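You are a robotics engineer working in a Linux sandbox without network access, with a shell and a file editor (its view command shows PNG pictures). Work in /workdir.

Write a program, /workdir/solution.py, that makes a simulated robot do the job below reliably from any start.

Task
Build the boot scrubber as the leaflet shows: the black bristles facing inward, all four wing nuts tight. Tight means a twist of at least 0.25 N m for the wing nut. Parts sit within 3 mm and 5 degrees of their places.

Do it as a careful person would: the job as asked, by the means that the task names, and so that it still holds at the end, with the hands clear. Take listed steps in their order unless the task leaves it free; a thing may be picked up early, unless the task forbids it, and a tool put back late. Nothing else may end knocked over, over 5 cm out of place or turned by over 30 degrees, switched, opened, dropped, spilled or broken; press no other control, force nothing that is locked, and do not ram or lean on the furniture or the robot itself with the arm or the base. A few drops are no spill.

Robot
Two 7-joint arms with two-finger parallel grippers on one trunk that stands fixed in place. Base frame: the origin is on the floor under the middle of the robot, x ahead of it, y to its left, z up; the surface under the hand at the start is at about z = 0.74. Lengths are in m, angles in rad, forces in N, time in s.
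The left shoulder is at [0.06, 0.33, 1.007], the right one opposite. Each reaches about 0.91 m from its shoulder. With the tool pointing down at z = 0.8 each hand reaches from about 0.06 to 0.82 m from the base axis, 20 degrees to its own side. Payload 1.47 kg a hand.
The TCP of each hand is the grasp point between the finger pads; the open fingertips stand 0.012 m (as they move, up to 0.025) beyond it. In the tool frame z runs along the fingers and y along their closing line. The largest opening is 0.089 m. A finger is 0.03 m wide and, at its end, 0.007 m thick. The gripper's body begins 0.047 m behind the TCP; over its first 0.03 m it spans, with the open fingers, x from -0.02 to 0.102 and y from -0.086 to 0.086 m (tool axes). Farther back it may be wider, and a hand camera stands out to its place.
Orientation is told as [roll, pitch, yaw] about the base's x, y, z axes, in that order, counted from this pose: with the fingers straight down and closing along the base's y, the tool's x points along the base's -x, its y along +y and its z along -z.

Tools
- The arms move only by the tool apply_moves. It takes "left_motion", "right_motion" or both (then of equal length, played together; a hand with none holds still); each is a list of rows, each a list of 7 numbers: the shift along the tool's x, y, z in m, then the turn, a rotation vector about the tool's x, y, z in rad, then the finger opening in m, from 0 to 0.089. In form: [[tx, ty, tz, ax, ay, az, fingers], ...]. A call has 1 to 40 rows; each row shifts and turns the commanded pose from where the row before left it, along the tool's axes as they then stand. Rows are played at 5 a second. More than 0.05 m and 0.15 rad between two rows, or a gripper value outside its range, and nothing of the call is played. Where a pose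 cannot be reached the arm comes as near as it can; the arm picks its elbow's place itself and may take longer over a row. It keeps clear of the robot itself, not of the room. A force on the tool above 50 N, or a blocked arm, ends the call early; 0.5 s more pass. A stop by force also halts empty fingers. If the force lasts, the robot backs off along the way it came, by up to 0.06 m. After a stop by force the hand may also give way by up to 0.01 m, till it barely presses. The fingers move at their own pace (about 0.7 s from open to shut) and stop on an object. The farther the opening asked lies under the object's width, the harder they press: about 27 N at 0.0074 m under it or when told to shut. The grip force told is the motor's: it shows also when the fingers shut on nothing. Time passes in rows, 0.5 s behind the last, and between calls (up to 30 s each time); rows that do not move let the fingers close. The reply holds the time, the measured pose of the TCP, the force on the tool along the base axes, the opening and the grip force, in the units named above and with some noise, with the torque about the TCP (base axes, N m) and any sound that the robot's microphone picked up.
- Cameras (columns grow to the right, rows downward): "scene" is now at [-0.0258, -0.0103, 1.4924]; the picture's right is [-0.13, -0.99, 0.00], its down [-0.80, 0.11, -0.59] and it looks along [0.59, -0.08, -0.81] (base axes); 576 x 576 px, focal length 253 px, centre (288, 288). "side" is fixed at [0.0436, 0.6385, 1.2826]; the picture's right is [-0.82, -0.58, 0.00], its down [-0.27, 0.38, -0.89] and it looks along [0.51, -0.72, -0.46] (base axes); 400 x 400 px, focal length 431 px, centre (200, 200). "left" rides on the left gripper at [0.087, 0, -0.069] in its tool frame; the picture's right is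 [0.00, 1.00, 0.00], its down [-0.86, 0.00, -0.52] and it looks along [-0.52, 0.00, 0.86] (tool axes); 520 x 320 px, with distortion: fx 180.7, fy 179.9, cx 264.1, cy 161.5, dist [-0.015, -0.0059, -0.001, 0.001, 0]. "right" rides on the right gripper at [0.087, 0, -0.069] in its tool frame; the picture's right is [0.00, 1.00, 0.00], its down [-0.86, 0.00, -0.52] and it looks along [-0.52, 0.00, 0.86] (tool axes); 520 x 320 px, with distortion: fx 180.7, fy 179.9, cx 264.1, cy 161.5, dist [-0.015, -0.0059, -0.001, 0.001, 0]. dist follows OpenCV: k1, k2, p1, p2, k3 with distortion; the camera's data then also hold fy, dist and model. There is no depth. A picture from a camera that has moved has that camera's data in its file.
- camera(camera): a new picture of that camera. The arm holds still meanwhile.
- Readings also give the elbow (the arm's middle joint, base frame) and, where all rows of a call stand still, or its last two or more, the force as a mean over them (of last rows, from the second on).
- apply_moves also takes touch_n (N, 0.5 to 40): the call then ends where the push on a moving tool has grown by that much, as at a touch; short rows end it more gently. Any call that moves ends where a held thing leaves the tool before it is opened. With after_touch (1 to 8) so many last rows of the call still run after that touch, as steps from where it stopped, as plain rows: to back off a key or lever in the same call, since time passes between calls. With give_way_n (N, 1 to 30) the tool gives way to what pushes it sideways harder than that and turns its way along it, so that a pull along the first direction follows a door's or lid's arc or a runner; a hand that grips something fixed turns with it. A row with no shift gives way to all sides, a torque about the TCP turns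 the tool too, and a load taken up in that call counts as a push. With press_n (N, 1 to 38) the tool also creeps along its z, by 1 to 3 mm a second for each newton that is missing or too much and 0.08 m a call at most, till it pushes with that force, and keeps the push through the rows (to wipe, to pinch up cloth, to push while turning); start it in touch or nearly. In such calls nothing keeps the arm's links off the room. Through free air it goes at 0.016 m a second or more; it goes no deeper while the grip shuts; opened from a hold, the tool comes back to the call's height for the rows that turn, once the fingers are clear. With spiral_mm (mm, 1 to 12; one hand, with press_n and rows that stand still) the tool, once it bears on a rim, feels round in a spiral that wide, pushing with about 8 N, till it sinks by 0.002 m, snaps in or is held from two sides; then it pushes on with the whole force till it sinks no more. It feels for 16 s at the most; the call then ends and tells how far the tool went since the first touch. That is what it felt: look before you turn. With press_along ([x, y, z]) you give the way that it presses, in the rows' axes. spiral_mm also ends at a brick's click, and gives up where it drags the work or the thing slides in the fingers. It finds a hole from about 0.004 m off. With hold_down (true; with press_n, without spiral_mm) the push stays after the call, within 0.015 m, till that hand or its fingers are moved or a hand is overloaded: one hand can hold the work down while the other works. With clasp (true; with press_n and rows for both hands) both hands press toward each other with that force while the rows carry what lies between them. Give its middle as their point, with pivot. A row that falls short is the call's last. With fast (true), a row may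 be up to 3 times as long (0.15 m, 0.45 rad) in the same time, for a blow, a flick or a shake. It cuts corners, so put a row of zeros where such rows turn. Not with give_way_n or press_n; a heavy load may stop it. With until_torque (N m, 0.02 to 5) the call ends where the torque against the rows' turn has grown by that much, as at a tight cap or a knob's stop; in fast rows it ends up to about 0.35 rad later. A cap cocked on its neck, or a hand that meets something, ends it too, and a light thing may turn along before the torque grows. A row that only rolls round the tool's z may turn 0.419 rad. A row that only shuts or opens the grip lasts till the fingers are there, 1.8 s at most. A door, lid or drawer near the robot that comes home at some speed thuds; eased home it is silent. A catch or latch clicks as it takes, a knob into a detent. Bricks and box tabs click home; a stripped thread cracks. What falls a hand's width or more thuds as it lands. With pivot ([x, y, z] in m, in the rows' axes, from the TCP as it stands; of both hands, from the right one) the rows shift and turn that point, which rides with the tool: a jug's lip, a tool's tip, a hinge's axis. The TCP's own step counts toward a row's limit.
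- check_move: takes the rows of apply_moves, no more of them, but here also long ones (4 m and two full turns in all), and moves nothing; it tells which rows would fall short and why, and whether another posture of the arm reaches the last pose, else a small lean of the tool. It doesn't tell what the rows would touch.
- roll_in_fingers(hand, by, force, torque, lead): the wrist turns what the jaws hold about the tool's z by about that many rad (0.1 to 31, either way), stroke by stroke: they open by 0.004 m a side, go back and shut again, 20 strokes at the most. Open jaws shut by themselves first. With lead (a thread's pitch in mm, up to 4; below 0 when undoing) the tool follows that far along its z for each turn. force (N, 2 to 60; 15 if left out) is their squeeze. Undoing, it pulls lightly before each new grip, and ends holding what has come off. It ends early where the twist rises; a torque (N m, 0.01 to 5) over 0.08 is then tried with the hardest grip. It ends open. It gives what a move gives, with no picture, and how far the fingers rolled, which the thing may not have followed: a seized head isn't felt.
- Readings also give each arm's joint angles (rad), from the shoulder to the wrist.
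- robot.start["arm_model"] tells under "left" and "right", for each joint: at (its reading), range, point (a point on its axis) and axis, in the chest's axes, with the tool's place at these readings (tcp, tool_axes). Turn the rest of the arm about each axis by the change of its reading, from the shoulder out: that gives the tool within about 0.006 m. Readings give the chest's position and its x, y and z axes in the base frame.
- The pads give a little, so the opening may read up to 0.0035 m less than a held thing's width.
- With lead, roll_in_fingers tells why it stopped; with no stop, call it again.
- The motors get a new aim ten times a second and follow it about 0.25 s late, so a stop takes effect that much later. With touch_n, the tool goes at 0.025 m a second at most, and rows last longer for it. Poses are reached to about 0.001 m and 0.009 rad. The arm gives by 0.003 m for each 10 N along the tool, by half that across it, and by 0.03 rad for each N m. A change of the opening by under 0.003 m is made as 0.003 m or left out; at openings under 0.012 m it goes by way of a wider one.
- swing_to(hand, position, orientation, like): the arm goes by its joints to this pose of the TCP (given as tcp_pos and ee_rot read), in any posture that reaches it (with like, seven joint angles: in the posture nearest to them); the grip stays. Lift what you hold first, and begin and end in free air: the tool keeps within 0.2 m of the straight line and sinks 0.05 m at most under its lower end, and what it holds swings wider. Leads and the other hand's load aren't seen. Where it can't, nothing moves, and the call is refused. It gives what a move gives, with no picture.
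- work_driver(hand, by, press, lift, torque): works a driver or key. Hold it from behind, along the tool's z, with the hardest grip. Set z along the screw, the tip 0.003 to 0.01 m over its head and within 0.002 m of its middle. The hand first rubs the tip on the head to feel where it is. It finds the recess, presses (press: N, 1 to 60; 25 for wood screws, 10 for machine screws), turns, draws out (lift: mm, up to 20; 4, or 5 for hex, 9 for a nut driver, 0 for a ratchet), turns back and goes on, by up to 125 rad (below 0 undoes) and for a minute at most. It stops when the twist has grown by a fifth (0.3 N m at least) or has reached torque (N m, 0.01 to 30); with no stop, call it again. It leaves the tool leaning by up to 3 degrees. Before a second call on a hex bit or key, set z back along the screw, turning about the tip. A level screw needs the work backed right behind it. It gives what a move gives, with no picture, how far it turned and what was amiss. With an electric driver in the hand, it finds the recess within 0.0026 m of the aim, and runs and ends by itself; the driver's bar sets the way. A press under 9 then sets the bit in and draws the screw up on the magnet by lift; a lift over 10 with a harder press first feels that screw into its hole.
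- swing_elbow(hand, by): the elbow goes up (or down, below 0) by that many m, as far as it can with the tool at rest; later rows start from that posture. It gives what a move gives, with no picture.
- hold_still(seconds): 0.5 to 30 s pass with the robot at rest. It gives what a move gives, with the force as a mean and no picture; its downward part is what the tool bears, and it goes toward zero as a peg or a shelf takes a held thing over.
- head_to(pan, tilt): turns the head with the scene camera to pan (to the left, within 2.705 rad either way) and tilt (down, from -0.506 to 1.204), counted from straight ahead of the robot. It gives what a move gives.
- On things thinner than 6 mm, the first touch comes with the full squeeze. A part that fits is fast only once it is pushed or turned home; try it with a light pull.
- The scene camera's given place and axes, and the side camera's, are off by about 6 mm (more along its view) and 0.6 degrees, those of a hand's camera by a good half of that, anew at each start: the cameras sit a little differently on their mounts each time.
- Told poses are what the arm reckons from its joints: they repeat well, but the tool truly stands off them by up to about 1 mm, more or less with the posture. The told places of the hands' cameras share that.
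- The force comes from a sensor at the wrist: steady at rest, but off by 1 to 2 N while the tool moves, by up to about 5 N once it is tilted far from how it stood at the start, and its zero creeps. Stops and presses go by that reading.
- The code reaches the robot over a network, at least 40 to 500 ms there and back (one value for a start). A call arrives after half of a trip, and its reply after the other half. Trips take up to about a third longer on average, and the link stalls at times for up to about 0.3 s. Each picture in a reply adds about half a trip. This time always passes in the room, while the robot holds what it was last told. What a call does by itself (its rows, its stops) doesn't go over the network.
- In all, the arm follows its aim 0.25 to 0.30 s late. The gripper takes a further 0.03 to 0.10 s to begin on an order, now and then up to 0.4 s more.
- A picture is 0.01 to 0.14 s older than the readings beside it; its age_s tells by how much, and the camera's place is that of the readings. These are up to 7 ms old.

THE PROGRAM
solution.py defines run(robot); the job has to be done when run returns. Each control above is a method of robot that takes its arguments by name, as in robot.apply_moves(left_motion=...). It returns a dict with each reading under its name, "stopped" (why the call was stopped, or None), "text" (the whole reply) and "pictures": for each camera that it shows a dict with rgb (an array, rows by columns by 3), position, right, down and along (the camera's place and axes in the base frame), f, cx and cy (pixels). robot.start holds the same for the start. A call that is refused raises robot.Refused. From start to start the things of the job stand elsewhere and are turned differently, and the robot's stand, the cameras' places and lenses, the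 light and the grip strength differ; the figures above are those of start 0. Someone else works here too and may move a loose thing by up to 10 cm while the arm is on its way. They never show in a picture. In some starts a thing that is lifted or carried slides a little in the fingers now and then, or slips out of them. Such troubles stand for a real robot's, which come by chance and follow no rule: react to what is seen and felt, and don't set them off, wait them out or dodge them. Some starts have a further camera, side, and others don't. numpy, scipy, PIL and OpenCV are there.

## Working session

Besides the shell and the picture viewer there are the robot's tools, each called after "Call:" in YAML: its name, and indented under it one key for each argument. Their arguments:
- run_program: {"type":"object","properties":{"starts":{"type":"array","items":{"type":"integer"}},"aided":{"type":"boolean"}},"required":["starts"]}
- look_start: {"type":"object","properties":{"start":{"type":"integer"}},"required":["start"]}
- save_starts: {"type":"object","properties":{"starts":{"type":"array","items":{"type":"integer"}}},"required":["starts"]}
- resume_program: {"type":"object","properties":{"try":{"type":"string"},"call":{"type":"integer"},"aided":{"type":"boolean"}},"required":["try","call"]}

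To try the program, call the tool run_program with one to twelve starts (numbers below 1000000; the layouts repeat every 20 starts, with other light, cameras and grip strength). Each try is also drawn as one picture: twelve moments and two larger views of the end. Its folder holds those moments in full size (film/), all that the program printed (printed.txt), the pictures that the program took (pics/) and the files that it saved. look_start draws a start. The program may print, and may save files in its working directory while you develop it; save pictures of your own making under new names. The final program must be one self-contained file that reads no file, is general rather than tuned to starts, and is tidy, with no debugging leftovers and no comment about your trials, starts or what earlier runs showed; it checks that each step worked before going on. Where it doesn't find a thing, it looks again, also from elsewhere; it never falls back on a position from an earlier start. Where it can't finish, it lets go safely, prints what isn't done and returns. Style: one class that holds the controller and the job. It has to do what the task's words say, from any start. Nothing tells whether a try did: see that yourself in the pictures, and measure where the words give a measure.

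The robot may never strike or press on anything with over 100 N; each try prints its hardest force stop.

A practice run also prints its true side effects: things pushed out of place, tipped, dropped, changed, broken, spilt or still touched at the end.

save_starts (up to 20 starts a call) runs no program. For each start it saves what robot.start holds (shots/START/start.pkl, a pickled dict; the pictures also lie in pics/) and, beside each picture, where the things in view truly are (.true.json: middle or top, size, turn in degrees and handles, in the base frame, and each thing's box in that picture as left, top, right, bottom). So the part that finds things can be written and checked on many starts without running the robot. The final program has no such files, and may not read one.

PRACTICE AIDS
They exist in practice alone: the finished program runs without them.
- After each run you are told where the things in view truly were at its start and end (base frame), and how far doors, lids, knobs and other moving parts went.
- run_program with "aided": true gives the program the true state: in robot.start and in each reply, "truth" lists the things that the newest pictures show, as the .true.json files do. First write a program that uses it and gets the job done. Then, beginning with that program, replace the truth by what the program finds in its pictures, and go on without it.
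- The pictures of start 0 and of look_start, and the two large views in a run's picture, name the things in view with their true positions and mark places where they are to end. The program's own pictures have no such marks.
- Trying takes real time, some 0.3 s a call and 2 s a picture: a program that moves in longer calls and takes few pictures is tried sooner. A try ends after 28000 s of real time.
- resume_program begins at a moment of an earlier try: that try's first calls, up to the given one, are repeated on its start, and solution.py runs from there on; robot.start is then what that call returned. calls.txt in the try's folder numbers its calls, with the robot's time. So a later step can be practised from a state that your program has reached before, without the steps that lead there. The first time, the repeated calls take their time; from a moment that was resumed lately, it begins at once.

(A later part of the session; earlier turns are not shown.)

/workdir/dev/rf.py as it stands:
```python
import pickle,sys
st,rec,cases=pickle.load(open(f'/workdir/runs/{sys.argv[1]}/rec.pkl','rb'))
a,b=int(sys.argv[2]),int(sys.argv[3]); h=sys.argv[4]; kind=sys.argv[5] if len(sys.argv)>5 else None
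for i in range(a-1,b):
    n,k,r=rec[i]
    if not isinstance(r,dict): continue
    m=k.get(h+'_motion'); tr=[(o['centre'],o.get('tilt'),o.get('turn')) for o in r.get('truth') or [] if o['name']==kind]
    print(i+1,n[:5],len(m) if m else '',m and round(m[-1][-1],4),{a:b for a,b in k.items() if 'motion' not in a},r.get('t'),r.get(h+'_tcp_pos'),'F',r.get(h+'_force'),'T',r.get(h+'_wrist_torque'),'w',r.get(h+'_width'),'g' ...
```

View /workdir/runs/026_start150/film.png

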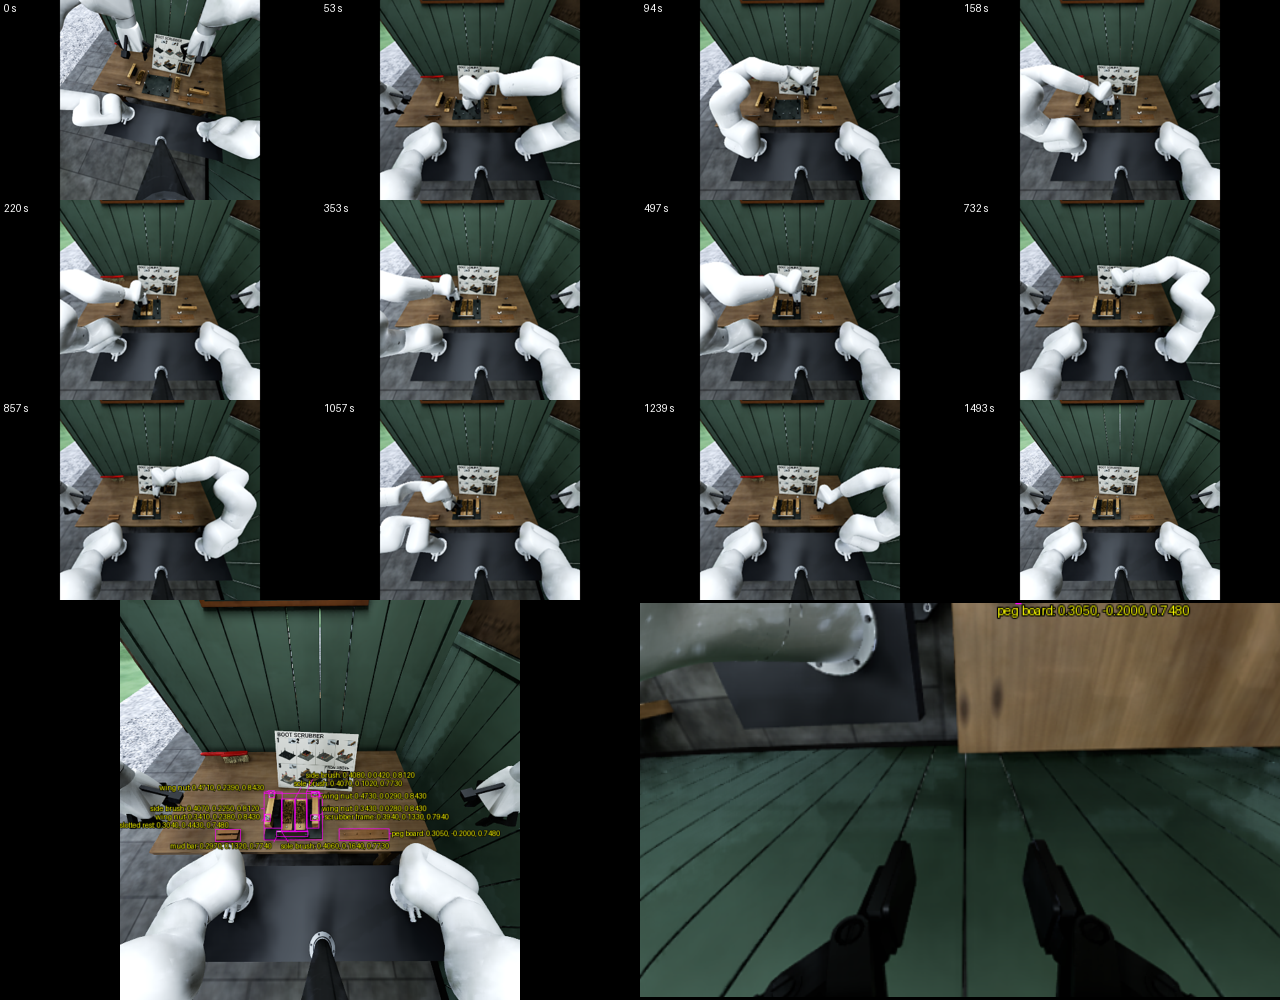

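```bash
cd /workdir/runs; for r in 026_start141 026_start147 026_start149 026_start150; do echo == $r; grep -n "> pick\|pick = \|carry_to = False\|insert = False\|> mount\|set_down" $r/log.txt | cut -c1-230; done
```

```text
== 026_start141
16:  33 p 12     80  > mount sole brush
23:  38 p 14     91   > pick sole brush<0.5915 -0.2453 0.7394 y178.5 t0.0> plan(right c0.5 seat0 ax1 w0.044 op0.068 gc0.0 <0.5915 -0.2453 0.7838 y-1.5 t180.0> tw3.3 -> <0.5493 -0.0500 0.7965 y78.3 t179.9> tw2.3)
25:  40 p 15     95   pick = False  sole brush<0.5915 -0.2453 0.7394 y178.5 t0.0> cpu0.0
30:  45 p 17    102   > pick sole brush<0.5235 -0.2504 0.7394 y176.8 t0.0> plan(right c0.5 seat0 ax1 w0.044 op0.068 gc0.0 <0.5235 -0.2504 0.7838 y-3.2 t180.0> tw3.4 -> <0.5493 -0.0500 0.7965 y78.3 t179.9> tw2.3)
35:  52 p 19    114   pick = True  sole brush<0.5231 -0.2505 0.7596 y176.9 t0.4> hold<0.0010 -0.0001 -0.0449 y0.0 t0.1> cpu0.1
51:  64 p 23    138  > mount sole brush
58:  71 p 25    155   > pick sole brush<0.6175 0.1732 0.7396 y-152.9 t0.0> plan(left c1.2 seat1 ax1 w0.044 op0.068 gc0.0 <0.6175 0.1732 0.7840 y27.1 t180.0> tw3.9 -> <0.4885 -0.0374 0.7964 y78.3 t179.9> tw5.2)
63:  78 p 27    167   pick = True  sole brush<0.6170 0.1741 0.7602 y-153.0 t0.0> hold<0.0003 -0.0001 -0.0442 y0.1 t0.0> cpu0.1
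80:  90 p 31    190  > mount mud bar
87:  95 p 33    199   > pick mud bar<0.3216 0.1868 0.7416 y-89.4 t0.0> plan(left c1.9 seat0 ax1 w0.006 op0.032 gc0.0 <0.3216 0.1868 0.7833 y90.6 t180.0> tw5.2 -> <0.4966 -0.1510 0.7937 y-11.6 t179.9> tw3.8)
92: 102 p 35    214   pick = True  mud bar<0.3217 0.1864 0.7617 y-89.8 t0.3> hold<0.0000 -0.0000 -0.0416 y0.1 t0.0> cpu0.1
109: 116 p 39    248  > mount side brush
117: 123 p 41    264   > pick side brush<0.5228 -0.3387 0.7394 y179.1 t0.0> plan(right c0.8 seat1 ax1 w0.056 op0.082 gc0.0 <0.5226 -0.3527 0.7670 y-0.9 t180.0> tw3.1 -> <0.4295 -0.0251 0.8194 y78.4 t179.9> tw2.5)
122: 130 p 43    275   pick = True  side brush<0.5225 -0.3383 0.7596 y179.2 t0.3> hold<0.0006 -0.0140 -0.0274 y-0.0 t0.1> cpu1.4
142: 144 p 47    318  > mount side brush
149: 151 p 49    334   > pick side brush<0.4718 0.3087 0.7392 y17.7 t0.0> plan(left c1.2 seat0 ax1 w0.056 op0.082 gc0.0 <0.4676 0.3220 0.7667 y17.7 t180.0> tw3.5 -> <0.6080 -0.0620 0.8198 y78.3 t179.9> tw5.1)
154: 158 p 51    346   pick = True  side brush<0.4708 0.3096 0.7595 y17.6 t0.3> hold<-0.0004 0.0137 -0.0276 y-179.8 t0.1> cpu0.1
182: 179 p 56    398  > mount wing nut
192: 187 p 58    416   > pick wing nut<0.3180 -0.1571 0.7410 y-101.7 t0.0> plan(right c0.3 seat1 ax0 w0.041 op0.055 gc0.0 <0.3180 -0.1571 0.7687 y168.3 t180.0> tw0.8 -> <0.4032 -0.0861 0.8675 y168.4 t179.9> tw0.8)
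197: 194 p 60    428   pick = True  wing nut<0.3184 -0.1572 0.7603 y-101.9 t0.4> hold<-0.0001 -0.0002 -0.0286 y-90.0 t0.0> cpu0.1
249: 288 p 66    592  > mount wing nut
258: 295 p 68    608   > pick wing nut<0.3108 -0.0228 0.7401 y-52.6 t0.0> plan(left c0.4 seat3 ax0 w0.041 op0.055 gc0.0 <0.3108 -0.0228 0.7678 y-142.6 t180.0> tw1.6 -> <0.4287 0.0412 0.8676 y-131.7 t179.9> tw1.5)
263: 303 p 70    619   pick = True  wing nut<0.3111 -0.0239 0.7609 y-52.6 t0.2> hold<0.0000 -0.0006 -0.0273 y-90.0 t0.0> cpu1.6
313: 399 p 76    792  > mount wing nut
321: 406 p 78    808   > pick wing nut<0.5215 -0.4393 0.7400 y-2.4 t0.0> plan(right c0.7 seat0 ax0 w0.041 op0.055 gc0.0 <0.5215 -0.4393 0.7677 y87.6 t180.0> tw1.4 -> <0.6084 -0.1285 0.8679 y108.1 t179.9> tw1.6)
326: 413 p 80    818   pick = True  wing nut<0.5222 -0.4390 0.7604 y-1.6 t0.1> hold<0.0000 -0.0001 -0.0274 y90.0 t0.0> cpu0.1
387: 510 p 87    998  > mount wing nut
394: 515 p 89   1008   > pick wing nut<0.3832 -0.5191 0.7404 y151.1 t0.0> plan(right c1.2 seat2 ax0 w0.041 op0.055 gc0.0 <0.3832 -0.5191 0.7681 y-118.9 t180.0> tw4.7 -> <0.6348 -0.0016 0.8679 y-71.7 t179.9> tw4.9)
399: 522 p 91   1019   pick = True  wing nut<0.3843 -0.5198 0.7599 y151.2 t0.0> hold<0.0000 -0.0004 -0.0278 y90.0 t0.0> cpu0.1
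== 026_start147
16:  33 p 12     77  > mount sole brush
24:  38 p 14     88   > pick sole brush<0.5934 -0.1836 0.7396 y-165.2 t0.0> plan(right c0.4 seat1 ax1 w0.044 op0.068 gc0.0 <0.5934 -0.1836 0.7840 y14.8 t180.0> tw3.2 -> <0.5789 -0.0048 0.7965 y2.4 t179.9> tw3.7)
26:  40 p 15     92   pick = False  sole brush<0.5934 -0.1836 0.7396 y-165.2 t0.0> cpu0.0
32:  45 p 17     99   > pick sole brush<0.6593 -0.2061 0.7397 y11.1 t0.0> plan(right c0.5 seat1 ax1 w0.044 op0.068 gc0.0 <0.6593 -0.2061 0.7841 y11.1 t180.0> tw3.2 -> <0.5789 -0.0048 0.7965 y2.4 t179.9> tw3.7)
34:  47 p 18    105   pick = False  sole brush<0.6593 -0.2061 0.7397 y11.1 t0.0> cpu0.0
40:  52 p 20    112   > pick sole brush<0.6581 -0.2017 0.7398 y-165.5 t0.0> plan(right c0.5 seat1 ax1 w0.044 op0.068 gc0.0 <0.6581 -0.2017 0.7842 y14.5 t180.0> tw3.1 -> <0.5789 -0.0048 0.7965 y2.4 t179.9> tw3.7)
45:  59 p 22    124   pick = True  sole brush<0.6586 -0.2015 0.7590 y-165.3 t0.2> hold<0.0000 0.0000 -0.0451 y0.1 t0.0> cpu1.1
61:  71 p 26    151  > mount sole brush
68:  78 p 28    166   > pick sole brush<0.6294 0.2568 0.7401 y-168.5 t0.0> plan(left c0.9 seat0 ax1 w0.044 op0.068 gc0.0 <0.6294 0.2568 0.7845 y11.5 t180.0> tw3.5 -> <0.5763 0.0571 0.7964 y2.4 t179.9> tw3.7)
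73:  85 p 30    177   pick = True  sole brush<0.6301 0.2569 0.7582 y-168.5 t0.2> hold<0.0003 0.0001 -0.0463 y-0.1 t0.1> cpu0.1
90:  97 p 34    202  > mount mud bar
97: 103 p 36    210   > pick mud bar<0.4304 0.2478 0.7436 y95.0 t0.0> plan(left c1.1 seat0 ax1 w0.006 op0.032 gc0.0 <0.4304 0.2478 0.7852 y95.0 t180.0> tw5.0 -> <0.6875 0.0291 0.7936 y92.0 t179.9> tw5.2)
102: 111 p 38    224   pick = True  mud bar<0.4315 0.2484 0.7640 y94.8 t0.0> hold<0.0000 0.0003 -0.0416 y179.9 t0.0> cpu0.1
122: 126 p 42    262  > mount side brush
129: 131 p 44    271   > pick side brush<0.6681 0.3995 0.7390 y155.4 t0.0> plan(left c0.7 seat0 ax1 w0.056 op0.082 gc0.0 <0.6622 0.3868 0.7666 y-24.6 t180.0> tw2.6 -> <0.5742 0.1166 0.8195 y1.9 t179.9> tw3.6)
134: 138 p 46    281   pick = True  side brush<0.6691 0.3999 0.7591 y155.4 t0.5> hold<0.0005 -0.0137 -0.0281 y-0.1 t0.1> cpu0.1
151: 151 p 50    315  > mount side brush
158: 159 p 52    330   > pick side brush<0.7705 -0.3047 0.7398 y-159.1 t0.0> plan(right c2.0 seat1 ax1 w0.056 op0.082 gc0.0 <0.7755 -0.3177 0.7674 y20.9 t180.0> tw2.8 -> <0.5805 -0.0655 0.8197 y-178.0 t179.9> tw0.4)
163: 166 p 54    341   pick = True  side brush<0.7693 -0.3048 0.7591 y-159.2 t0.3> hold<0.0001 -0.0140 -0.0280 y-0.1 t0.2> cpu1.4
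180: 180 p 58    381  > mount wing nut
190: 185 p 60    389   > pick wing nut<0.5317 -0.2996 0.7396 y-160.1 t0.0> plan(right c0.5 seat3 ax0 w0.041 op0.055 gc0.0 <0.5317 -0.2996 0.7673 y-70.1 t180.0> tw4.4 -> <0.5169 -0.0811 0.8679 y-57.6 t179.9> tw4.6)
195: 192 p 62    400   pick = True  wing nut<0.5326 -0.2987 0.7593 y-160.5 t0.3> hold<-0.0000 -0.0002 -0.0290 y90.0 t0.0> cpu1.3
246: 289 p 68    576  > mount wing nut
254: 294 p 70    587   > pick wing nut<0.5779 -0.4220 0.7402 y82.7 t0.0> plan(right c0.7 seat1 ax0 w0.041 op0.055 gc0.0 <0.5779 -0.4220 0.7679 y-7.3 t180.0> tw3.1 -> <0.6471 -0.0758 0.8678 y32.3 t179.9> tw3.0)
259: 302 p 72    599   pick = True  wing nut<0.5784 -0.4215 0.7609 y83.1 t0.1> hold<-0.0001 -0.0000 -0.0271 y-90.0 t0.0> cpu0.2
312: 408 p 78    800  > mount wing nut
320: 417 p 80    810   > pick wing nut<0.3951 -0.2027 0.7402 y-20.2 t0.0> plan(right c2.5 seat2 ax0 w0.041 op0.055 gc1.4 <0.3951 -0.2027 0.7738 y-110.2 t180.0> tw5.4 -> <0.5082 0.1278 0.8737 y-87.6 t179.9> tw5.5)
325: 424 p 82    825   pick = True  wing nut<0.3952 -0.2034 0.7608 y-20.0 t0.0> hold<0.0000 -0.0003 -0.0332 y-90.0 t0.0> cpu1.3
380: 527 p 88   1011  > mount wing nut
389: 535 p 90   1031   > pick wing nut<0.4399 -0.1472 0.7489 y7.2 t0.0> plan(left c2.0 seat0 ax0 w0.041 op0.055 gc0.0 <0.4399 -0.1472 0.7766 y-82.8 t180.0> tw2.6 -> <0.6387 0.1338 0.8676 y-57.7 t179.9> tw2.5)
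394: 544 p 92   1042   pick = True  wing nut<0.4392 -0.1469 0.7688 y7.9 t0.5> hold<-0.0000 0.0001 -0.0284 y-90.0 t0.0> cpu0.1
== 026_start149
15:  32 p 12     73  > mount sole brush
23:  37 p 14     84   > pick sole brush<0.4847 -0.1756 0.7392 y-176.8 t0.0> plan(right c0.4 seat0 ax1 w0.044 op0.068 gc0.0 <0.4847 -0.1756 0.7836 y3.2 t180.0> tw3.4 -> <0.4970 -0.0005 0.7963 y-5.8 t179.9> tw3.9)
28:  44 p 16     95   pick = True  sole brush<0.4860 -0.1758 0.7530 y-176.8 t5.5> hold<-0.0002 -0.0001 -0.0511 y0.3 t5.5> cpu1.0
40:  53 p 19    108   insert = False  sole brush<0.4969 -0.0006 0.7400 y174.1 t0.4> cpu0.3
46:  57 p 21    115  > mount sole brush
53:  64 p 23    129   > pick sole brush<0.5640 0.2511 0.7401 y172.0 t7.1> plan(left c1.2 seat1 ax1 w0.044 op0.068 gc0.0 <0.5631 0.2455 0.7854 y-7.9 t172.9> tw3.2 -> <0.5035 0.0610 0.7977 y-5.8 t179.4> tw3.6)
58:  71 p 25    140   pick = True  sole brush<0.5633 0.2506 0.7581 y171.6 t7.1> hold<0.0000 0.0005 -0.0474 y-0.0 t0.6> cpu0.1
75:  83 p 29    163  > mount mud bar
82:  89 p 31    172   > pick mud bar<0.3484 0.2945 0.7418 y-95.8 t0.0> plan(left c1.3 seat0 ax1 w0.006 op0.032 gc0.0 <0.3484 0.2945 0.7834 y-95.8 t180.0> tw1.6 -> <0.3910 0.0409 0.7937 y-96.0 t179.9> tw2.2)
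87:  96 p 33    185   pick = True  mud bar<0.3491 0.2938 0.7621 y-95.5 t0.5> hold<0.0000 0.0006 -0.0416 y-180.0 t0.0> cpu0.1
103: 109 p 37    213  > mount side brush
112: 116 p 39    228   > pick side brush<0.5047 -0.2687 0.7395 y-166.4 t0.0> plan(right c0.7 seat0 ax1 w0.056 op0.082 gc0.0 <0.5080 -0.2823 0.7671 y13.6 t180.0> tw3.0 -> <0.4905 -0.0614 0.8194 y173.9 t179.9> tw0.7)
114: 118 p 40    232   pick = False  side brush<0.5047 -0.2687 0.7395 y-166.4 t0.0> cpu0.0
121: 127 p 44    245   > pick side brush<0.5339 -0.1803 0.7396 y-168.7 t0.0> plan(right c0.6 seat0 ax1 w0.056 op0.082 gc0.0 <0.5367 -0.1940 0.7671 y11.3 t180.0> tw3.2 -> <0.4905 -0.0614 0.8194 y173.9 t179.9> tw0.7)
126: 134 p 46    254   pick = True  side brush<0.5348 -0.1813 0.7594 y-168.4 t0.5> hold<-0.0002 -0.0138 -0.0272 y0.0 t0.1> cpu1.4
142: 148 p 50    292  > mount side brush
150: 155 p 52    305   > pick side brush<0.4208 0.4083 0.7395 y-97.2 t0.0> plan(left c0.7 seat1 ax1 w0.056 op0.082 gc0.0 <0.4347 0.4065 0.7671 y82.8 t180.0> tw4.4 -> <0.5092 0.1207 0.8197 y-5.9 t179.9> tw3.5)
155: 162 p 54    319   pick = True  side brush<0.4214 0.4087 0.7605 y-97.4 t0.2> hold<0.0006 -0.0139 -0.0277 y-0.1 t0.0> cpu0.1
172: 175 p 58    354  > mount wing nut
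182: 182 p 60    370   > pick wing nut<0.3183 -0.0147 0.7397 y93.4 t0.0> plan(right c0.3 seat0 ax0 w0.041 op0.055 gc0.0 <0.3183 -0.0147 0.7674 y-176.6 t180.0> tw0.8 -> <0.4248 -0.0684 0.8676 y174.0 t179.9> tw0.7)
187: 189 p 62    381   pick = True  wing nut<0.3176 -0.0144 0.7610 y94.0 t0.3> hold<-0.0000 0.0001 -0.0266 y90.0 t0.1> cpu1.2
237: 277 p 68    543  > mount wing nut
245: 282 p 70    551   > pick wing nut<0.4955 -0.3864 0.7404 y-105.8 t0.0> plan(right c0.7 seat2 ax0 w0.041 op0.055 gc0.0 <0.4955 -0.3864 0.7681 y-15.8 t180.0> tw3.3 -> <0.5535 -0.0803 0.8675 y24.3 t179.9> tw3.2)
250: 289 p 72    560   pick = True  wing nut<0.4956 -0.3861 0.7606 y-105.9 t0.2> hold<-0.0001 0.0000 -0.0278 y90.0 t0.0> cpu0.2
303: 391 p 78    731  > mount wing nut
310: 396 p 80    741   > pick wing nut<0.4387 -0.4067 0.7402 y-31.1 t0.0> plan(right c1.7 seat1 ax0 w0.041 op0.055 gc0.0 <0.4387 -0.4067 0.7679 y58.9 t180.0> tw1.9 -> <0.4456 0.1410 0.8679 y114.1 t179.9> tw2.0)
315: 403 p 82    751   pick = True  wing nut<0.4392 -0.4066 0.7609 y-31.6 t0.0> hold<-0.0001 0.0002 -0.0277 y90.0 t0.0> cpu1.3
366: 500 p 88    922  > mount wing nut
374: 507 p 90    934   > pick wing nut<0.3780 -0.3644 0.7452 y-16.6 t38.9> plan(right c2.0 seatNone ax1 w0.018 op0.032 gc0.4 <0.3939 -0.3649 0.7717 y-14.4 t156.4> tw3.3 -> <0.4456 -0.3750 0.7707 y0.0 t164.4> tw3.0)
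379: 514 p 92    946   pick = True  wing nut<0.3795 -0.3651 0.7665 y-18.2 t38.9> hold<0.0039 0.0001 -0.0293 y-179.9 t15.7> cpu0.1
384: 519 p 92    958   set_down = None  wing nut<0.4497 -0.3755 0.7420 y-0.1 t0.2> cpu0.0
390: 524 p 94    966   > pick wing nut<0.4492 -0.3749 0.7399 y-179.2 t0.0> plan(right c1.8 seat3 ax0 w0.041 op0.055 gc0.0 <0.4492 -0.3749 0.7675 y-89.2 t180.0> tw4.6 -> <0.5751 0.1288 0.8678 y-35.7 t179.9> tw4.5)
395: 531 p 96    981   pick = True  wing nut<0.4497 -0.3744 0.7597 y-179.1 t0.3> hold<-0.0001 0.0003 -0.0278 y90.0 t0.1> cpu0.1
== 026_start150
16:  33 p 12     81  > mount sole brush
24:  42 p 14    100   > pick sole brush<0.4377 -0.0563 0.7395 y0.6 t0.0> plan(left c0.5 seat0 ax1 w0.044 op0.068 gc0.0 <0.4377 -0.0563 0.7839 y-179.4 t180.0> tw0.8 -> <0.4072 0.1026 0.7964 y-179.4 t179.9> tw0.6)
29:  49 p 16    113   pick = True  sole brush<0.4376 -0.0557 0.7589 y0.5 t0.2> hold<-0.0003 0.0002 -0.0447 y-0.1 t0.0> cpu0.1
32:  51 p 16    116    carry_to = False  sole brush<0.4364 -0.0569 0.7400 y0.4 t0.3> cpu0.1
33:  51 p 16    116   insert = False  sole brush<0.4364 -0.0569 0.7400 y0.4 t0.3> cpu0.1
39:  59 p 18    129   > pick sole brush<0.4354 -0.0594 0.7396 y-1.9 t0.0> plan(left c0.5 seat0 ax1 w0.044 op0.068 gc0.0 <0.4354 -0.0594 0.7840 y178.1 t180.0> tw0.8 -> <0.4072 0.1026 0.7964 y-179.4 t179.9> tw0.6)
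44:  66 p 20    143   pick = True  sole brush<0.4363 -0.0585 0.7588 y-1.4 t0.6> hold<0.0001 0.0002 -0.0445 y-0.1 t0.0> cpu0.1
61:  78 p 24    168  > mount sole brush
67:  84 p 26    176   > pick sole brush<0.4500 0.3277 0.7395 y-3.6 t0.0> plan(left c1.8 seat1 ax1 w0.044 op0.068 gc0.9 <0.4300 0.3289 0.7839 y-3.6 t180.0> tw3.1 -> <0.3863 0.1641 0.7965 y0.5 t179.9> tw3.6)
72:  91 p 28    186   pick = True  sole brush<0.4511 0.3276 0.7592 y-4.1 t0.4> hold<-0.0203 -0.0001 -0.0442 y-180.0 t0.0> cpu1.0
95: 107 p 32    227  > mount mud bar
102: 113 p 34    236   > pick mud bar<0.3048 0.4426 0.7441 y-89.2 t0.0> plan(left c0.8 seat0 ax1 w0.006 op0.032 gc0.0 <0.3048 0.4426 0.7857 y-89.2 t180.0> tw1.2 -> <0.2966 0.1323 0.7939 y-89.5 t179.9> tw2.3)
107: 121 p 36    253   pick = True  mud bar<0.3028 0.4428 0.7642 y-88.6 t0.3> hold<0.0000 0.0004 -0.0416 y-180.0 t0.0> cpu0.1
126: 136 p 40    287  > mount side brush
133: 141 p 42    297   > pick side brush<0.5024 0.4346 0.7396 y178.1 t0.0> plan(left c0.5 seat1 ax1 w0.056 op0.082 gc0.0 <0.5020 0.4206 0.7672 y-1.9 t180.0> tw2.9 -> <0.4057 0.2240 0.8197 y0.5 t179.9> tw3.4)
135: 143 p 43    300   pick = False  side brush<0.5024 0.4346 0.7396 y178.1 t0.0> cpu0.0
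140: 148 p 45    308   > pick side brush<0.4458 0.4023 0.7400 y-180.0 t0.0> plan(left c0.4 seat1 ax1 w0.056 op0.082 gc0.0 <0.4458 0.3883 0.7676 y0.0 t180.0> tw3.0 -> <0.4057 0.2240 0.8197 y0.5 t179.9> tw3.4)
145: 155 p 47    321   pick = True  side brush<0.4462 0.4024 0.7597 y-179.9 t0.5> hold<-0.0001 -0.0138 -0.0288 y-0.3 t0.1> cpu1.6
168: 171 p 51    372  > mount side brush
176: 178 p 53    385   > pick side brush<0.3909 -0.2629 0.7397 y-92.0 t0.0> plan(right c0.9 seat0 ax1 w0.056 op0.082 gc0.0 <0.4049 -0.2634 0.7673 y88.0 t180.0> tw1.8 -> <0.4075 0.0423 0.8195 y-179.5 t179.9> tw0.8)
181: 185 p 55    397   pick = True  side brush<0.3905 -0.2631 0.7603 y-92.0 t0.3> hold<-0.0002 -0.0141 -0.0276 y-0.1 t0.1> cpu0.1
200: 199 p 59    439  > mount wing nut
210: 206 p 61    454   > pick wing nut<0.2524 0.0223 0.7403 y-94.1 t0.0> plan(left c0.4 seat0 ax0 w0.041 op0.055 gc0.0 <0.2524 0.0223 0.7680 y175.9 t180.0> tw0.9 -> <0.3430 0.0275 0.8677 y-179.4 t179.9> tw0.8)
215: 214 p 63    468   pick = True  wing nut<0.2512 0.0221 0.7616 y-94.1 t0.1> hold<-0.0000 0.0001 -0.0269 y-90.0 t0.0> cpu1.3
270: 312 p 69    658  > mount wing nut
279: 319 p 71    674   > pick wing nut<0.5199 -0.2800 0.7402 y-85.5 t0.0> plan(right c0.8 seat2 ax0 w0.041 op0.055 gc0.0 <0.5199 -0.2800 0.7679 y4.5 t180.0> tw3.2 -> <0.4724 0.0285 0.8674 y30.4 t179.9> tw3.3)
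284: 327 p 73    686   pick = True  wing nut<0.5204 -0.2791 0.7607 y-86.0 t0.2> hold<-0.0001 -0.0003 -0.0274 y90.0 t0.1> cpu1.6
336: 427 p 79    878  > mount wing nut
345: 439 p 81    895   > pick wing nut<0.2589 -0.1840 0.7400 y-163.8 t0.0> plan(left c2.8 seat1 ax0 w0.041 op0.055 gc1.4 <0.2589 -0.1840 0.7736 y-73.8 t180.0> tw3.1 -> <0.3406 0.2377 0.8740 y-29.5 t179.9> tw2.9)
351: 447 p 83    911   pick = True  wing nut<0.2576 -0.1842 0.7598 y-164.9 t0.0> hold<-0.0000 0.0004 -0.0339 y90.0 t0.0> cpu0.1
402: 540 p 89   1099  > mount wing nut
412: 548 p 91   1120   > pick wing nut<0.3363 -0.1853 0.7485 y91.3 t92.7> plan(right c3.9 seatNone ax0 w0.041 op0.055 gc0.3 <0.3513 -0.1851 0.7639 y1.3 t180.0> tw3.6 -> <0.4105 -0.1810 0.7649 y150.0 t117.2> tw0.6)
420: 560 p 93   1143   pick = False  wing nut<0.3362 -0.1846 0.7485 y90.9 t93.8> cpu1.5
426: 565 p 95   1151   > pick wing nut<0.3364 -0.1845 0.7493 y88.3 t96.7> plan(right c1.6 seatNone axNone w0.018 op0.055 gc0.6 <0.3468 -0.1852 0.7653 y-1.7 t180.0> tw3.6 -> <0.4000 -0.1751 0.7660 y-1.7 t180.0> tw3.6)
431: 570 p 96   1162   pick = False  wing nut<0.3360 -0.1848 0.7493 y88.5 t97.9> cpu0.1
438: 576 p 98   1170   > pick wing nut<0.3368 -0.1847 0.7494 y88.9 t97.0> plan(right c5.0 seatNone ax0 w0.041 op0.055 gc1.1 <0.3525 -0.1853 0.7674 y-1.1 t157.1> tw3.5 -> <0.4010 -0.1906 0.7665 y90.0 t135.8> tw1.5)
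445: 588 p100   1193   pick = False  wing nut<0.3358 -0.1850 0.7495 y88.5 t95.9> cpu1.5
451: 594 p102   1201   > pick wing nut<0.3356 -0.1847 0.7494 y89.4 t95.4> plan(right c1.9 seatNone axNone w0.018 op0.055 gc0.6 <0.3460 -0.1851 0.7657 y179.4 t180.0> tw0.5 -> <0.4001 -0.1750 0.7660 y-90.6 t180.0> tw5.1)
456: 601 p103   1218   pick = True  wing nut<0.3360 -0.1853 0.7495 y89.7 t95.2> hold<-0.0104 0.0003 -0.0162 y90.0 t95.4> cpu0.1
461: 607 p103   1241   set_down = None  wing nut<0.4000 -0.1852 0.7498 y179.3 t95.3> cpu0.1
468: 612 p105   1247   > pick wing nut<0.4001 -0.1863 0.7479 y178.5 t89.5> plan(right c3.6 seatNone ax0 w0.041 op0.055 gc0.3 <0.4005 -0.1714 0.7638 y88.5 t180.0> tw2.0 -> <0.4000 -0.1863 0.7655 y90.0 t120.5> tw1.4)
474: 621 p107   1265   pick = True  wing nut<0.4005 -0.1864 0.7677 y177.6 t89.5> hold<0.0148 0.0001 -0.0182 y-90.0 t89.5> cpu1.4
476: 623 p107   1270    carry_to = False  wing nut<0.4013 -0.1850 0.7400 y178.4 t75.5> cpu0.0
477: 623 p107   1270   set_down = None  wing nut<0.4013 -0.1850 0.7400 y178.4 t75.5> cpu0.0
484: 631 p109   1282   > pick wing nut<0.4164 -0.2018 0.7401 y-43.2 t0.0> plan(left c1.5 seat3 ax0 w0.041 op0.055 gc0.0 <0.4164 -0.2018 0.7677 y46.8 t180.0> tw4.9 -> <0.4703 0.2385 0.8677 y90.5 t179.9> tw4.9)
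490: 641 p111   1301   pick = True  wing nut<0.4163 -0.2015 0.7601 y-43.6 t0.1> hold<-0.0001 0.0004 -0.0277 y90.0 t0.1> cpu1.5
```

```bash
cd /workdir/dev; sed -n 402,462p ../runs/026_start150/log.txt | grep -v CHECK | cut -c1-260; python rf.py 026_start150 548 602 right 2>&1 | cut -c1-200
```

```text
 540 p 89   1099  > mount wing nut
 540 p 89   1099   plan_mounting = plan(left c2.9 seat3 ax0 w0.041 op0.055 gc1.4 <0.3521 -0.1955 0.7737 y-83.1 t180.0> tw2.8 -> <0.4703 0.2385 0.8737 y-29.5 t179.9> tw2.8)  wing nut<0.3521 -0.1955 0.7400 y-173.1 t0.0> cpu0.3
 544 p 90   1111       swing_elbow left [-1.714, -0.628, 2.651, 1.7, 0.356, 0.904, 0.239] [0.114, 0.126, 1.217]
 545 p 91   1111    track = True  peg board<0.3040 -0.2001 0.7389 y-88.6 t0.2> cpu0.0 sup [0.75] 1
 545 p 91   1111    recognise = <0.3363 -0.1853 0.7485 y91.3 t92.7>  wing nut<0.3521 -0.1955 0.7400 y-173.1 t0.0> cpu0.6 sup [0.36, 0.39, 0.67, 0.62, 0.65, 0.53] 6
 545 p 91   1111   inspect = True  wing nut<0.3363 -0.1853 0.7485 y91.3 t92.7> cpu0.7
 545 p 91   1111   seat_of = None  wing nut<0.3363 -0.1853 0.7485 y91.3 t92.7> cpu0.0
 545 p 91   1111   plan_mounting = None  wing nut<0.3363 -0.1853 0.7485 y91.3 t92.7> cpu0.1
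 547 p 91   1120       swing_to left [-0.641, -0.86, -0.035, 2.485, -0.024, 1.518, -2.211] [-0.092, 0.219, 1.238]
 548 p 91   1120   plan_detour = plan(right c3.9 seatNone ax0 w0.041 op0.055 gc0.3 <0.3513 -0.1851 0.7639 y1.3 t180.0> tw3.6 -> <0.4105 -0.1810 0.7649 y150.0 t117.2> tw0.6)  wing nut<0.3363 -0.1853 0.7485 y91.3 t92.7> cpu0.7
 548 p 91   1120   > pick wing nut<0.3363 -0.1853 0.7485 y91.3 t92.7> plan(right c3.9 seatNone ax0 w0.041 op0.055 gc0.3 <0.3513 -0.1851 0.7639 y1.3 t180.0> tw3.6 -> <0.4105 -0.1810 0.7649 y150.0 t117.2> tw0.6)
 550 p 91   1127       swing_elbow right [-0.545, -0.25, 1.077, 2.744, 0.414, 0.562, 0.136] [0.0431, -0.2651, 1.2971]
 551 p 92   1127    track = True  wing nut<0.3362 -0.1846 0.7485 y90.9 t93.8> cpu0.0 sup [0.59] 1
 552 p 92   1129      play 2 {'touch_n': 6} z0.7852 w0.0548 F [0.7, 0.8, -0.4] T [-0.11, 0.09, -0.01] tw3.59
 553 p 92   1132    STOP stopped in row 9 (right hand): the force on the tool changed by as much as was asked; the commanded pose now lies on the row's line, as far along as t {'touch_n': 4}
 553 p 92   1132      play 10 {'touch_n': 4} z0.7624 w0.0548 F [-0.1, 1.7, 2.0] T [-0.2, 0.05, -0.01] tw3.59
 557 p 93   1137    measure_hold = False  wing nut<0.3362 -0.1846 0.7485 y90.9 t93.8> hold<0.0150 -0.0001 -0.0154 y-90.0 t92.8> cpu1.5 sup [0.42, 0.33, 0.32, 0.22, 0.26, 0.51, 0.44, 0.47] 80
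 558 p 93   1140      play 5 {'touch_n': 5} z0.7651 w0.0409 F [0.9, 1.1, -0.5] T [-0.12, 0.12, -0.01] tw3.59
 560 p 93   1143   pick = False  wing nut<0.3362 -0.1846 0.7485 y90.9 t93.8> cpu1.5
 564 p 95   1151    track = True  peg board<0.3035 -0.2003 0.7384 y-88.4 t0.2> cpu0.0 sup [0.69] 1
 564 p 95   1151    recognise = <0.3364 -0.1845 0.7493 y88.3 t96.7>  wing nut<0.3362 -0.1846 0.7485 y90.9 t93.8> cpu0.6 sup [0.68, 0.27, 0.57, 0.69, 0.68, 0.49] 6
 564 p 95   1151   inspect = True  wing nut<0.3364 -0.1845 0.7493 y88.3 t96.7> cpu0.7
 564 p 95   1151   seat_of = None  wing nut<0.3364 -0.1845 0.7493 y88.3 t96.7> cpu0.0
 565 p 95   1151   plan_scoop = plan(right c1.6 seatNone axNone w0.018 op0.055 gc0.6 <0.3468 -0.1852 0.7653 y-1.7 t180.0> tw3.6 -> <0.4000 -0.1751 0.7660 y-1.7 t180.0> tw3.6)  wing nut<0.3364 -0.1845 0.7493 y88.3 t96.7> cpu0.2
 565 p 95   1151   > pick wing nut<0.3364 -0.1845 0.7493 y88.3 t96.7> plan(right c1.6 seatNone axNone w0.018 op0.055 gc0.6 <0.3468 -0.1852 0.7653 y-1.7 t180.0> tw3.6 -> <0.4000 -0.1751 0.7660 y-1.7 t180.0> tw3.6)
 567 p 96   1156    track = True  wing nut<0.3360 -0.1848 0.7493 y88.5 t97.9> cpu0.0 sup [0.68] 1
 568 p 96   1158      play 2 {'touch_n': 6} z0.7856 w0.0545 F [0.9, 1.0, -0.7] T [-0.13, 0.11, 0.0] tw3.63
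 569 p 96   1160    STOP stopped in row 7 (right hand): the force on the tool changed by as much as was asked; the commanded pose now lies on the row's line, as far along as t {'touch_n': 4}
 569 p 96   1160      play 10 {'touch_n': 4} z0.7700 w0.0545 F [1.0, 1.1, -0.3] T [-0.15, 0.14, 0.0] tw3.63
 570 p 96   1162   pick = False  wing nut<0.3360 -0.1848 0.7493 y88.5 t97.9> cpu0.1
 574 p 98   1170    track = True  peg board<0.3035 -0.2005 0.7378 y-88.5 t0.3> cpu0.0 sup [0.66] 1
 574 p 98   1170    recognise = <0.3368 -0.1847 0.7494 y88.9 t97.0>  wing nut<0.3360 -0.1848 0.7493 y88.5 t97.9> cpu0.6 sup [0.65, 0.33, 0.54, 0.66, 0.66, 0.42] 6
 574 p 98   1170   inspect = True  wing nut<0.3368 -0.1847 0.7494 y88.9 t97.0> cpu0.6
 574 p 98   1170   seat_of = None  wing nut<0.3368 -0.1847 0.7494 y88.9 t97.0> cpu0.0
 574 p 98   1170   plan_mounting = None  wing nut<0.3368 -0.1847 0.7494 y88.9 t97.0> cpu0.1
 576 p 98   1170   plan_detour = plan(right c5.0 seatNone ax0 w0.041 op0.055 gc1.1 <0.3525 -0.1853 0.7674 y-1.1 t157.1> tw3.5 -> <0.4010 -0.1906 0.7665 y90.0 t135.8> tw1.5)  wing nut<0.3368 -0.1847 0.7494 y88.9 t97.0> cpu0.2
 576 p 98   1170   > pick wing nut<0.3368 -0.1847 0.7494 y88.9 t97.0> plan(right c5.0 seatNone ax0 w0.041 op0.055 gc1.1 <0.3525 -0.1853 0.7674 y-1.1 t157.1> tw3.5 -> <0.4010 -0.1906 0.7665 y90.0 t135.8> tw1.5)
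 578 p 99   1177    track = True  wing nut<0.3358 -0.1850 0.7495 y88.5 t95.9> cpu0.0 sup [0.66] 1
 579 p 99   1178      play 2 {'touch_n': 6} z0.7831 w0.0548 F [0.9, 0.9, -0.4] T [-0.12, 0.14, 0.07] tw3.52
 581 p 99   1182    STOP stopped in row 8 (right hand): the force on the tool changed by as much as was asked; the commanded pose now lies on the row's line, as far along as t {'touch_n': 4}
 581 p 99   1182      play 9 {'touch_n': 4} z0.7662 w0.0548 F [0.3, 0.9, 0.3] T [-0.14, 0.16, 0.1] tw3.52
 585 p100   1187    measure_hold = False  wing nut<0.3358 -0.1850 0.7495 y88.5 t95.9> hold<0.0075 -0.0010 -0.0225 y-90.0 t74.2> cpu1.4 sup [0.39, 0.3, 0.26, 0.15, 0.33, 0.42, 0.46, 0.5] 80
 586 p100   1191      play 5 {'touch_n': 5} z0.7689 w0.0409 F [1.0, 1.0, -0.8] T [-0.14, 0.16, 0.07] tw3.52
 588 p100   1193   pick = False  wing nut<0.3358 -0.1850 0.7495 y88.5 t95.9> cpu1.5
 592 p102   1201    track = True  peg board<0.3039 -0.2005 0.7386 y-88.6 t0.3> cpu0.0 sup [0.64] 1
 592 p102   1201    recognise = <0.3356 -0.1847 0.7494 y89.4 t95.4>  wing nut<0.3358 -0.1850 0.7495 y88.5 t95.9> cpu0.6 sup [0.6, 0.29, 0.61, 0.61, 0.61, 0.44] 6
 592 p102   1201   inspect = True  wing nut<0.3356 -0.1847 0.7494 y89.4 t95.4> cpu0.7
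 592 p102   1201   seat_of = None  wing nut<0.3356 -0.1847 0.7494 y89.4 t95.4> cpu0.0
 594 p102   1201   plan_scoop = plan(right c1.9 seatNone axNone w0.018 op0.055 gc0.6 <0.3460 -0.1851 0.7657 y179.4 t180.0> tw0.5 -> <0.4001 -0.1750 0.7660 y-90.6 t180.0> tw5.1)  wing nut<0.3356 -0.1847 0.7494 y89.4 t95.4> cpu0.2
 594 p102   1201   > pick wing nut<0.3356 -0.1847 0.7494 y89.4 t95.4> plan(right c1.9 seatNone axNone w0.018 op0.055 gc0.6 <0.3460 -0.1851 0.7657 y179.4 t180.0> tw0.5 -> <0.4001 -0.1750 0.7660 y-90.6 t180.0> tw5.1)
 596 p103   1208    track = True  wing nut<0.3360 -0.1853 0.7495 y89.7 t95.2> cpu0.0 sup [0.57] 1
 597 p103   1209      play 2 {'touch_n': 6} z0.7865 w0.0548 F [0.7, 1.3, -0.6] T [-0.19, 0.11, -0.02] tw0.47
 598 p103   1212    STOP stopped in row 9 (right hand): the force on the tool changed by as much as was asked; the commanded pose now lies on the row's line, as far along as t {'touch_n': 4}
 598 p103   1212      play 10 {'touch_n': 4} z0.7621 w0.0548 F [1.1, 1.5, 0.2] T [-0.21, 0.13, -0.01] tw0.47
 601 p103   1218   pick = True  wing nut<0.3360 -0.1853 0.7495 y89.7 t95.2> hold<-0.0104 0.0003 -0.0162 y90.0 t95.4> cpu0.1
 603 p103   1232    carry_to = True  wing nut<0.3989 -0.1856 0.7842 y179.3 t95.3> hold<-0.0104 0.0003 -0.0162 y90.0 t95.4> cpu0.1
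 604 p103   1234      play 9 {'touch_n': 4} z0.7785 w0.0409 F [0.7, 1.2, -0.5] T [-0.16, 0.1, -0.01] tw5.15
 605 p103   1238    STOP stopped in row 15 (right hand): the force on the tool changed by as much as was asked; the commanded pose now lies on the row's line, as far along as  {'touch_n': 4}
 605 p103   1238      play 17 {'touch_n': 4} z0.7660 w0.0409 F [0.6, 1.3, -0.5] T [-0.18, 0.08, -0.02] tw5.15
 607 p103   1241   set_down = None  wing nut<0.4000 -0.1852 0.7498 y179.3 t95.3> cpu0.1
 611 p105   1247    track = True  peg board<0.3049 -0.1991 0.7399 y-88.4 t0.5> cpu0.0 sup [0.82] 1
548 check 8 0.0597 {} None None F None T None w None g None  []
549 apply 21 0.0549 {} 1126.0 [0.3507, -0.1856, 0.7969] F [0.7, 0.8, -0.5] T [-0.11, 0.09, -0.01] w 0.0548 g 0.1  []
550 swing  None {'hand': 'right', 'by': 0.3} 1127.4 [0.3512, -0.1858, 0.7973] F [0.7, 1.0, -0.4] T [-0.14, 0.1, 0.0] w 0.0548 g 0.1  []
551 camer  None {'camera': 'right'} None None F None T None w None g None  []
552 apply 2 0.0549 {'touch_n': 6} 1129.2 [0.3516, -0.1838, 0.7852] F [0.7, 0.8, -0.4] T [-0.11, 0.09, -0.01] w 0.0548 g 0.1  []
553 apply 10 0.0549 {'touch_n': 4} 1131.6 [0.3512, -0.184, 0.7624] F [-0.1, 1.7, 2.0] T [-0.2, 0.05, -0.01] w 0.0548 g 0.3 (right hand): the force on the tool changed by as muc []
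554 apply 2 0.0549 {} 1132.9 [0.3511, -0.1849, 0.7649] F [0.9, 0.9, -0.4] T [-0.12, 0.13, 0.0] w 0.0548 g 0.0  []
555 apply 6 0.0 {} 1135.0 [0.3512, -0.185, 0.7651] F [0.9, 0.6, -0.3] T [-0.1, 0.14, -0.01] w 0.0409 g 22.4  []
556 apply 5 0.0 {} 1136.8 [0.3517, -0.1849, 0.785] F [0.7, 1.1, -1.0] T [-0.16, 0.11, 0.0] w 0.0409 g 22.5  []
557 camer  None {'camera': 'right'} None None F None T None w None g None  []
558 apply 5 0.0 {'touch_n': 5} 1140.4 [0.3513, -0.1851, 0.7651] F [0.9, 1.1, -0.5] T [-0.12, 0.12, -0.01] w 0.0409 g 21.9  []
559 apply 1 0.0549 {} 1141.6 [0.3513, -0.1852, 0.7651] F [1.0, 1.0, -0.6] T [-0.13, 0.13, 0.0] w 0.0548 g 0.1  []
560 apply 4 0.0549 {} 1143.2 [0.3525, -0.1845, 0.7866] F [0.7, 1.1, -0.7] T [-0.16, 0.1, -0.01] w 0.0548 g 0.1  []
561 apply 7 0.07 {} 1145.4 [0.3404, -0.2146, 0.8119] F [0.5, 0.9, -0.5] T [-0.13, 0.08, -0.02] w 0.0696 g 0.0  []
562 camer  None {'camera': 'right'} None None F None T None w None g None  []
563 apply 23 0.07 {} 1151.0 [0.3187, -0.1738, 0.8121] F [0.7, 1.1, -0.6] T [-0.15, 0.09, -0.02] w 0.0696 g 0.0  []
564 camer  None {'camera': 'right'} None None F None T None w None g None  []
565 check 4 0.0696 {} None None F None T None w None g None  []
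566 apply 17 0.055 {} 1156.5 [0.3471, -0.1849, 0.7977] F [0.8, 0.8, -0.5] T [-0.12, 0.11, -0.01] w 0.0545 g 0.0  []
567 camer  None {'camera': 'right'} None None F None T None w None g None  []
568 apply 2 0.055 {'touch_n': 6} 1158.4 [0.347, -0.1856, 0.7856] F [0.9, 1.0, -0.7] T [-0.13, 0.11, 0.0] w 0.0545 g 0.0  []
569 apply 10 0.055 {'touch_n': 4} 1160.5 [0.3469, -0.1861, 0.77] F [1.0, 1.1, -0.3] T [-0.15, 0.14, 0.0] w 0.0545 g 0.0 (right hand): the force on the tool changed by as muc []
570 apply 4 0.055 {} 1162.1 [0.3477, -0.185, 0.7977] F [0.7, 0.8, -0.6] T [-0.11, 0.09, -0.01] w 0.0548 g 0.1  []
571 apply 7 0.07 {} 1164.2 [0.3404, -0.2146, 0.8114] F [1.0, 1.0, -0.7] T [-0.14, 0.16, -0.01] w 0.0696 g 0.0  []
572 camer  None {'camera': 'right'} None None F None T None w None g None  []
573 apply 23 0.07 {} 1169.9 [0.3174, -0.1754, 0.8121] F [0.8, 1.0, -0.7] T [-0.14, 0.11, -0.01] w 0.0696 g 0.0  []
574 camer  None {'camera': 'right'} None None F None T None w None g None  []
575 check 7 0.0696 {} None None F None T None w None g None  []
576 check 8 0.0696 {} None None F None T None w None g None  []
577 apply 22 0.055 {} 1176.7 [0.3643, -0.1853, 0.7934] F [1.1, 1.0, -0.6] T [-0.15, 0.18, 0.08] w 0.0545 g 0.1  []
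578 camer  None {'camera': 'right'} None None F None T None w None g None  []
579 apply 2 0.055 {'touch_n': 6} 1178.5 [0.3561, -0.1858, 0.7831] F [0.9, 0.9, -0.4] T [-0.12, 0.14, 0.07] w 0.0548 g 0.1  []
580 apply 2 0.055 {} 1179.7 [0.3573, -0.1858, 0.7833] F [1.2, 1.0, -0.5] T [-0.14, 0.18, 0.08] w 0.0548 g 0.0  []
581 apply 9 0.055 {'touch_n': 4} 1182.0 [0.3508, -0.1856, 0.7662] F [0.3, 0.9, 0.3] T [-0.14, 0.16, 0.1] w 0.0548 g 0.0 (right hand): the force on the tool changed by as muc []
582 apply 2 0.055 {} 1183.1 [0.3509, -0.1857, 0.7681] F [0.9, 1.0, -0.6] T [-0.14, 0.16, 0.07] w 0.0548 g 0.0  []
583 apply 6 0.0 {} 1185.3 [0.3517, -0.1857, 0.7683] F [1.2, 1.0, -0.5] T [-0.15, 0.18, 0.07] w 0.0409 g 22.8  []
584 apply 5 0.0 {} 1187.0 [0.3516, -0.1861, 0.7885] F [1.1, 1.3, -0.9] T [-0.17, 0.2, 0.09] w 0.0409 g 23.2  []
585 camer  None {'camera': 'right'} None None F None T None w None g None  []
586 apply 5 0.0 {'touch_n': 5} 1190.7 [0.3505, -0.1852, 0.7689] F [1.0, 1.0, -0.8] T [-0.14, 0.16, 0.07] w 0.0409 g 22.8  []
587 apply 1 0.055 {} 1191.8 [0.351, -0.1852, 0.7689] F [1.2, 1.3, -0.6] T [-0.19, 0.19, 0.09] w 0.0548 g 0.0  []
588 apply 4 0.055 {} 1193.4 [0.3574, -0.1852, 0.7847] F [0.8, 1.1, -0.7] T [-0.16, 0.15, 0.07] w 0.0548 g 0.1  []
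589 apply 8 0.07 {} 1195.7 [0.3525, -0.2153, 0.8132] F [0.9, 1.3, -0.4] T [-0.18, 0.13, -0.01] w 0.0696 g 0.0  []
590 camer  None {'camera': 'right'} None None F None T None w None g None  []
591 apply 23 0.07 {} 1201.4 [0.3165, -0.1869, 0.8129] F [0.9, 1.3, -0.4] T [-0.18, 0.12, -0.01] w 0.0696 g 0.0  []
592 camer  None {'camera': 'right'} None None F None T None w None g None  []
593 check 5 0.0696 {} None None F None T None w None g None  []
594 check 10 0.0696 {} None None F None T None w None g None  []
595 apply 19 0.055 {} 1207.5 [0.3458, -0.1848, 0.7978] F [1.1, 1.4, -0.7] T [-0.19, 0.15, 0.0] w 0.0548 g 0.1  []
596 camer  None {'camera': 'right'} None None F None T None w None g None  []
597 apply 2 0.055 {'touch_n': 6} 1209.3 [0.3461, -0.1863, 0.7865] F [0.7, 1.3, -0.6] T [-0.19, 0.11, -0.02] w 0.0548 g 0.1  []
598 apply 10 0.055 {'touch_n': 4} 1211.8 [0.3469, -0.1852, 0.7621] F [1.1, 1.5, 0.2] T [-0.21, 0.13, -0.01] w 0.0548 g 0.1 (right hand): the force on the tool changed by as muc []
599 apply 2 0.055 {} 1212.9 [0.3458, -0.1859, 0.7664] F [0.9, 1.5, -0.5] T [-0.23, 0.12, -0.02] w 0.0548 g 0.0  []
600 apply 11 0.0 {} 1216.2 [0.3467, -0.1856, 0.7662] F [0.9, 1.3, -0.4] T [-0.2, 0.12, -0.01] w 0.0409 g 23.0  []
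601 apply 5 0.0 {} 1217.9 [0.3467, -0.1859, 0.7866] F [1.1, 1.6, -0.8] T [-0.22, 0.16, -0.01] w 0.0409 g 22.7  []
602 apply 40 0.0 {} 1226.7 [0.3856, -0.1786, 0.8219] F [0.4, 1.2, -0.8] T [-0.17, 0.05, -0.01] w 0.0409 g 22.6  []
```

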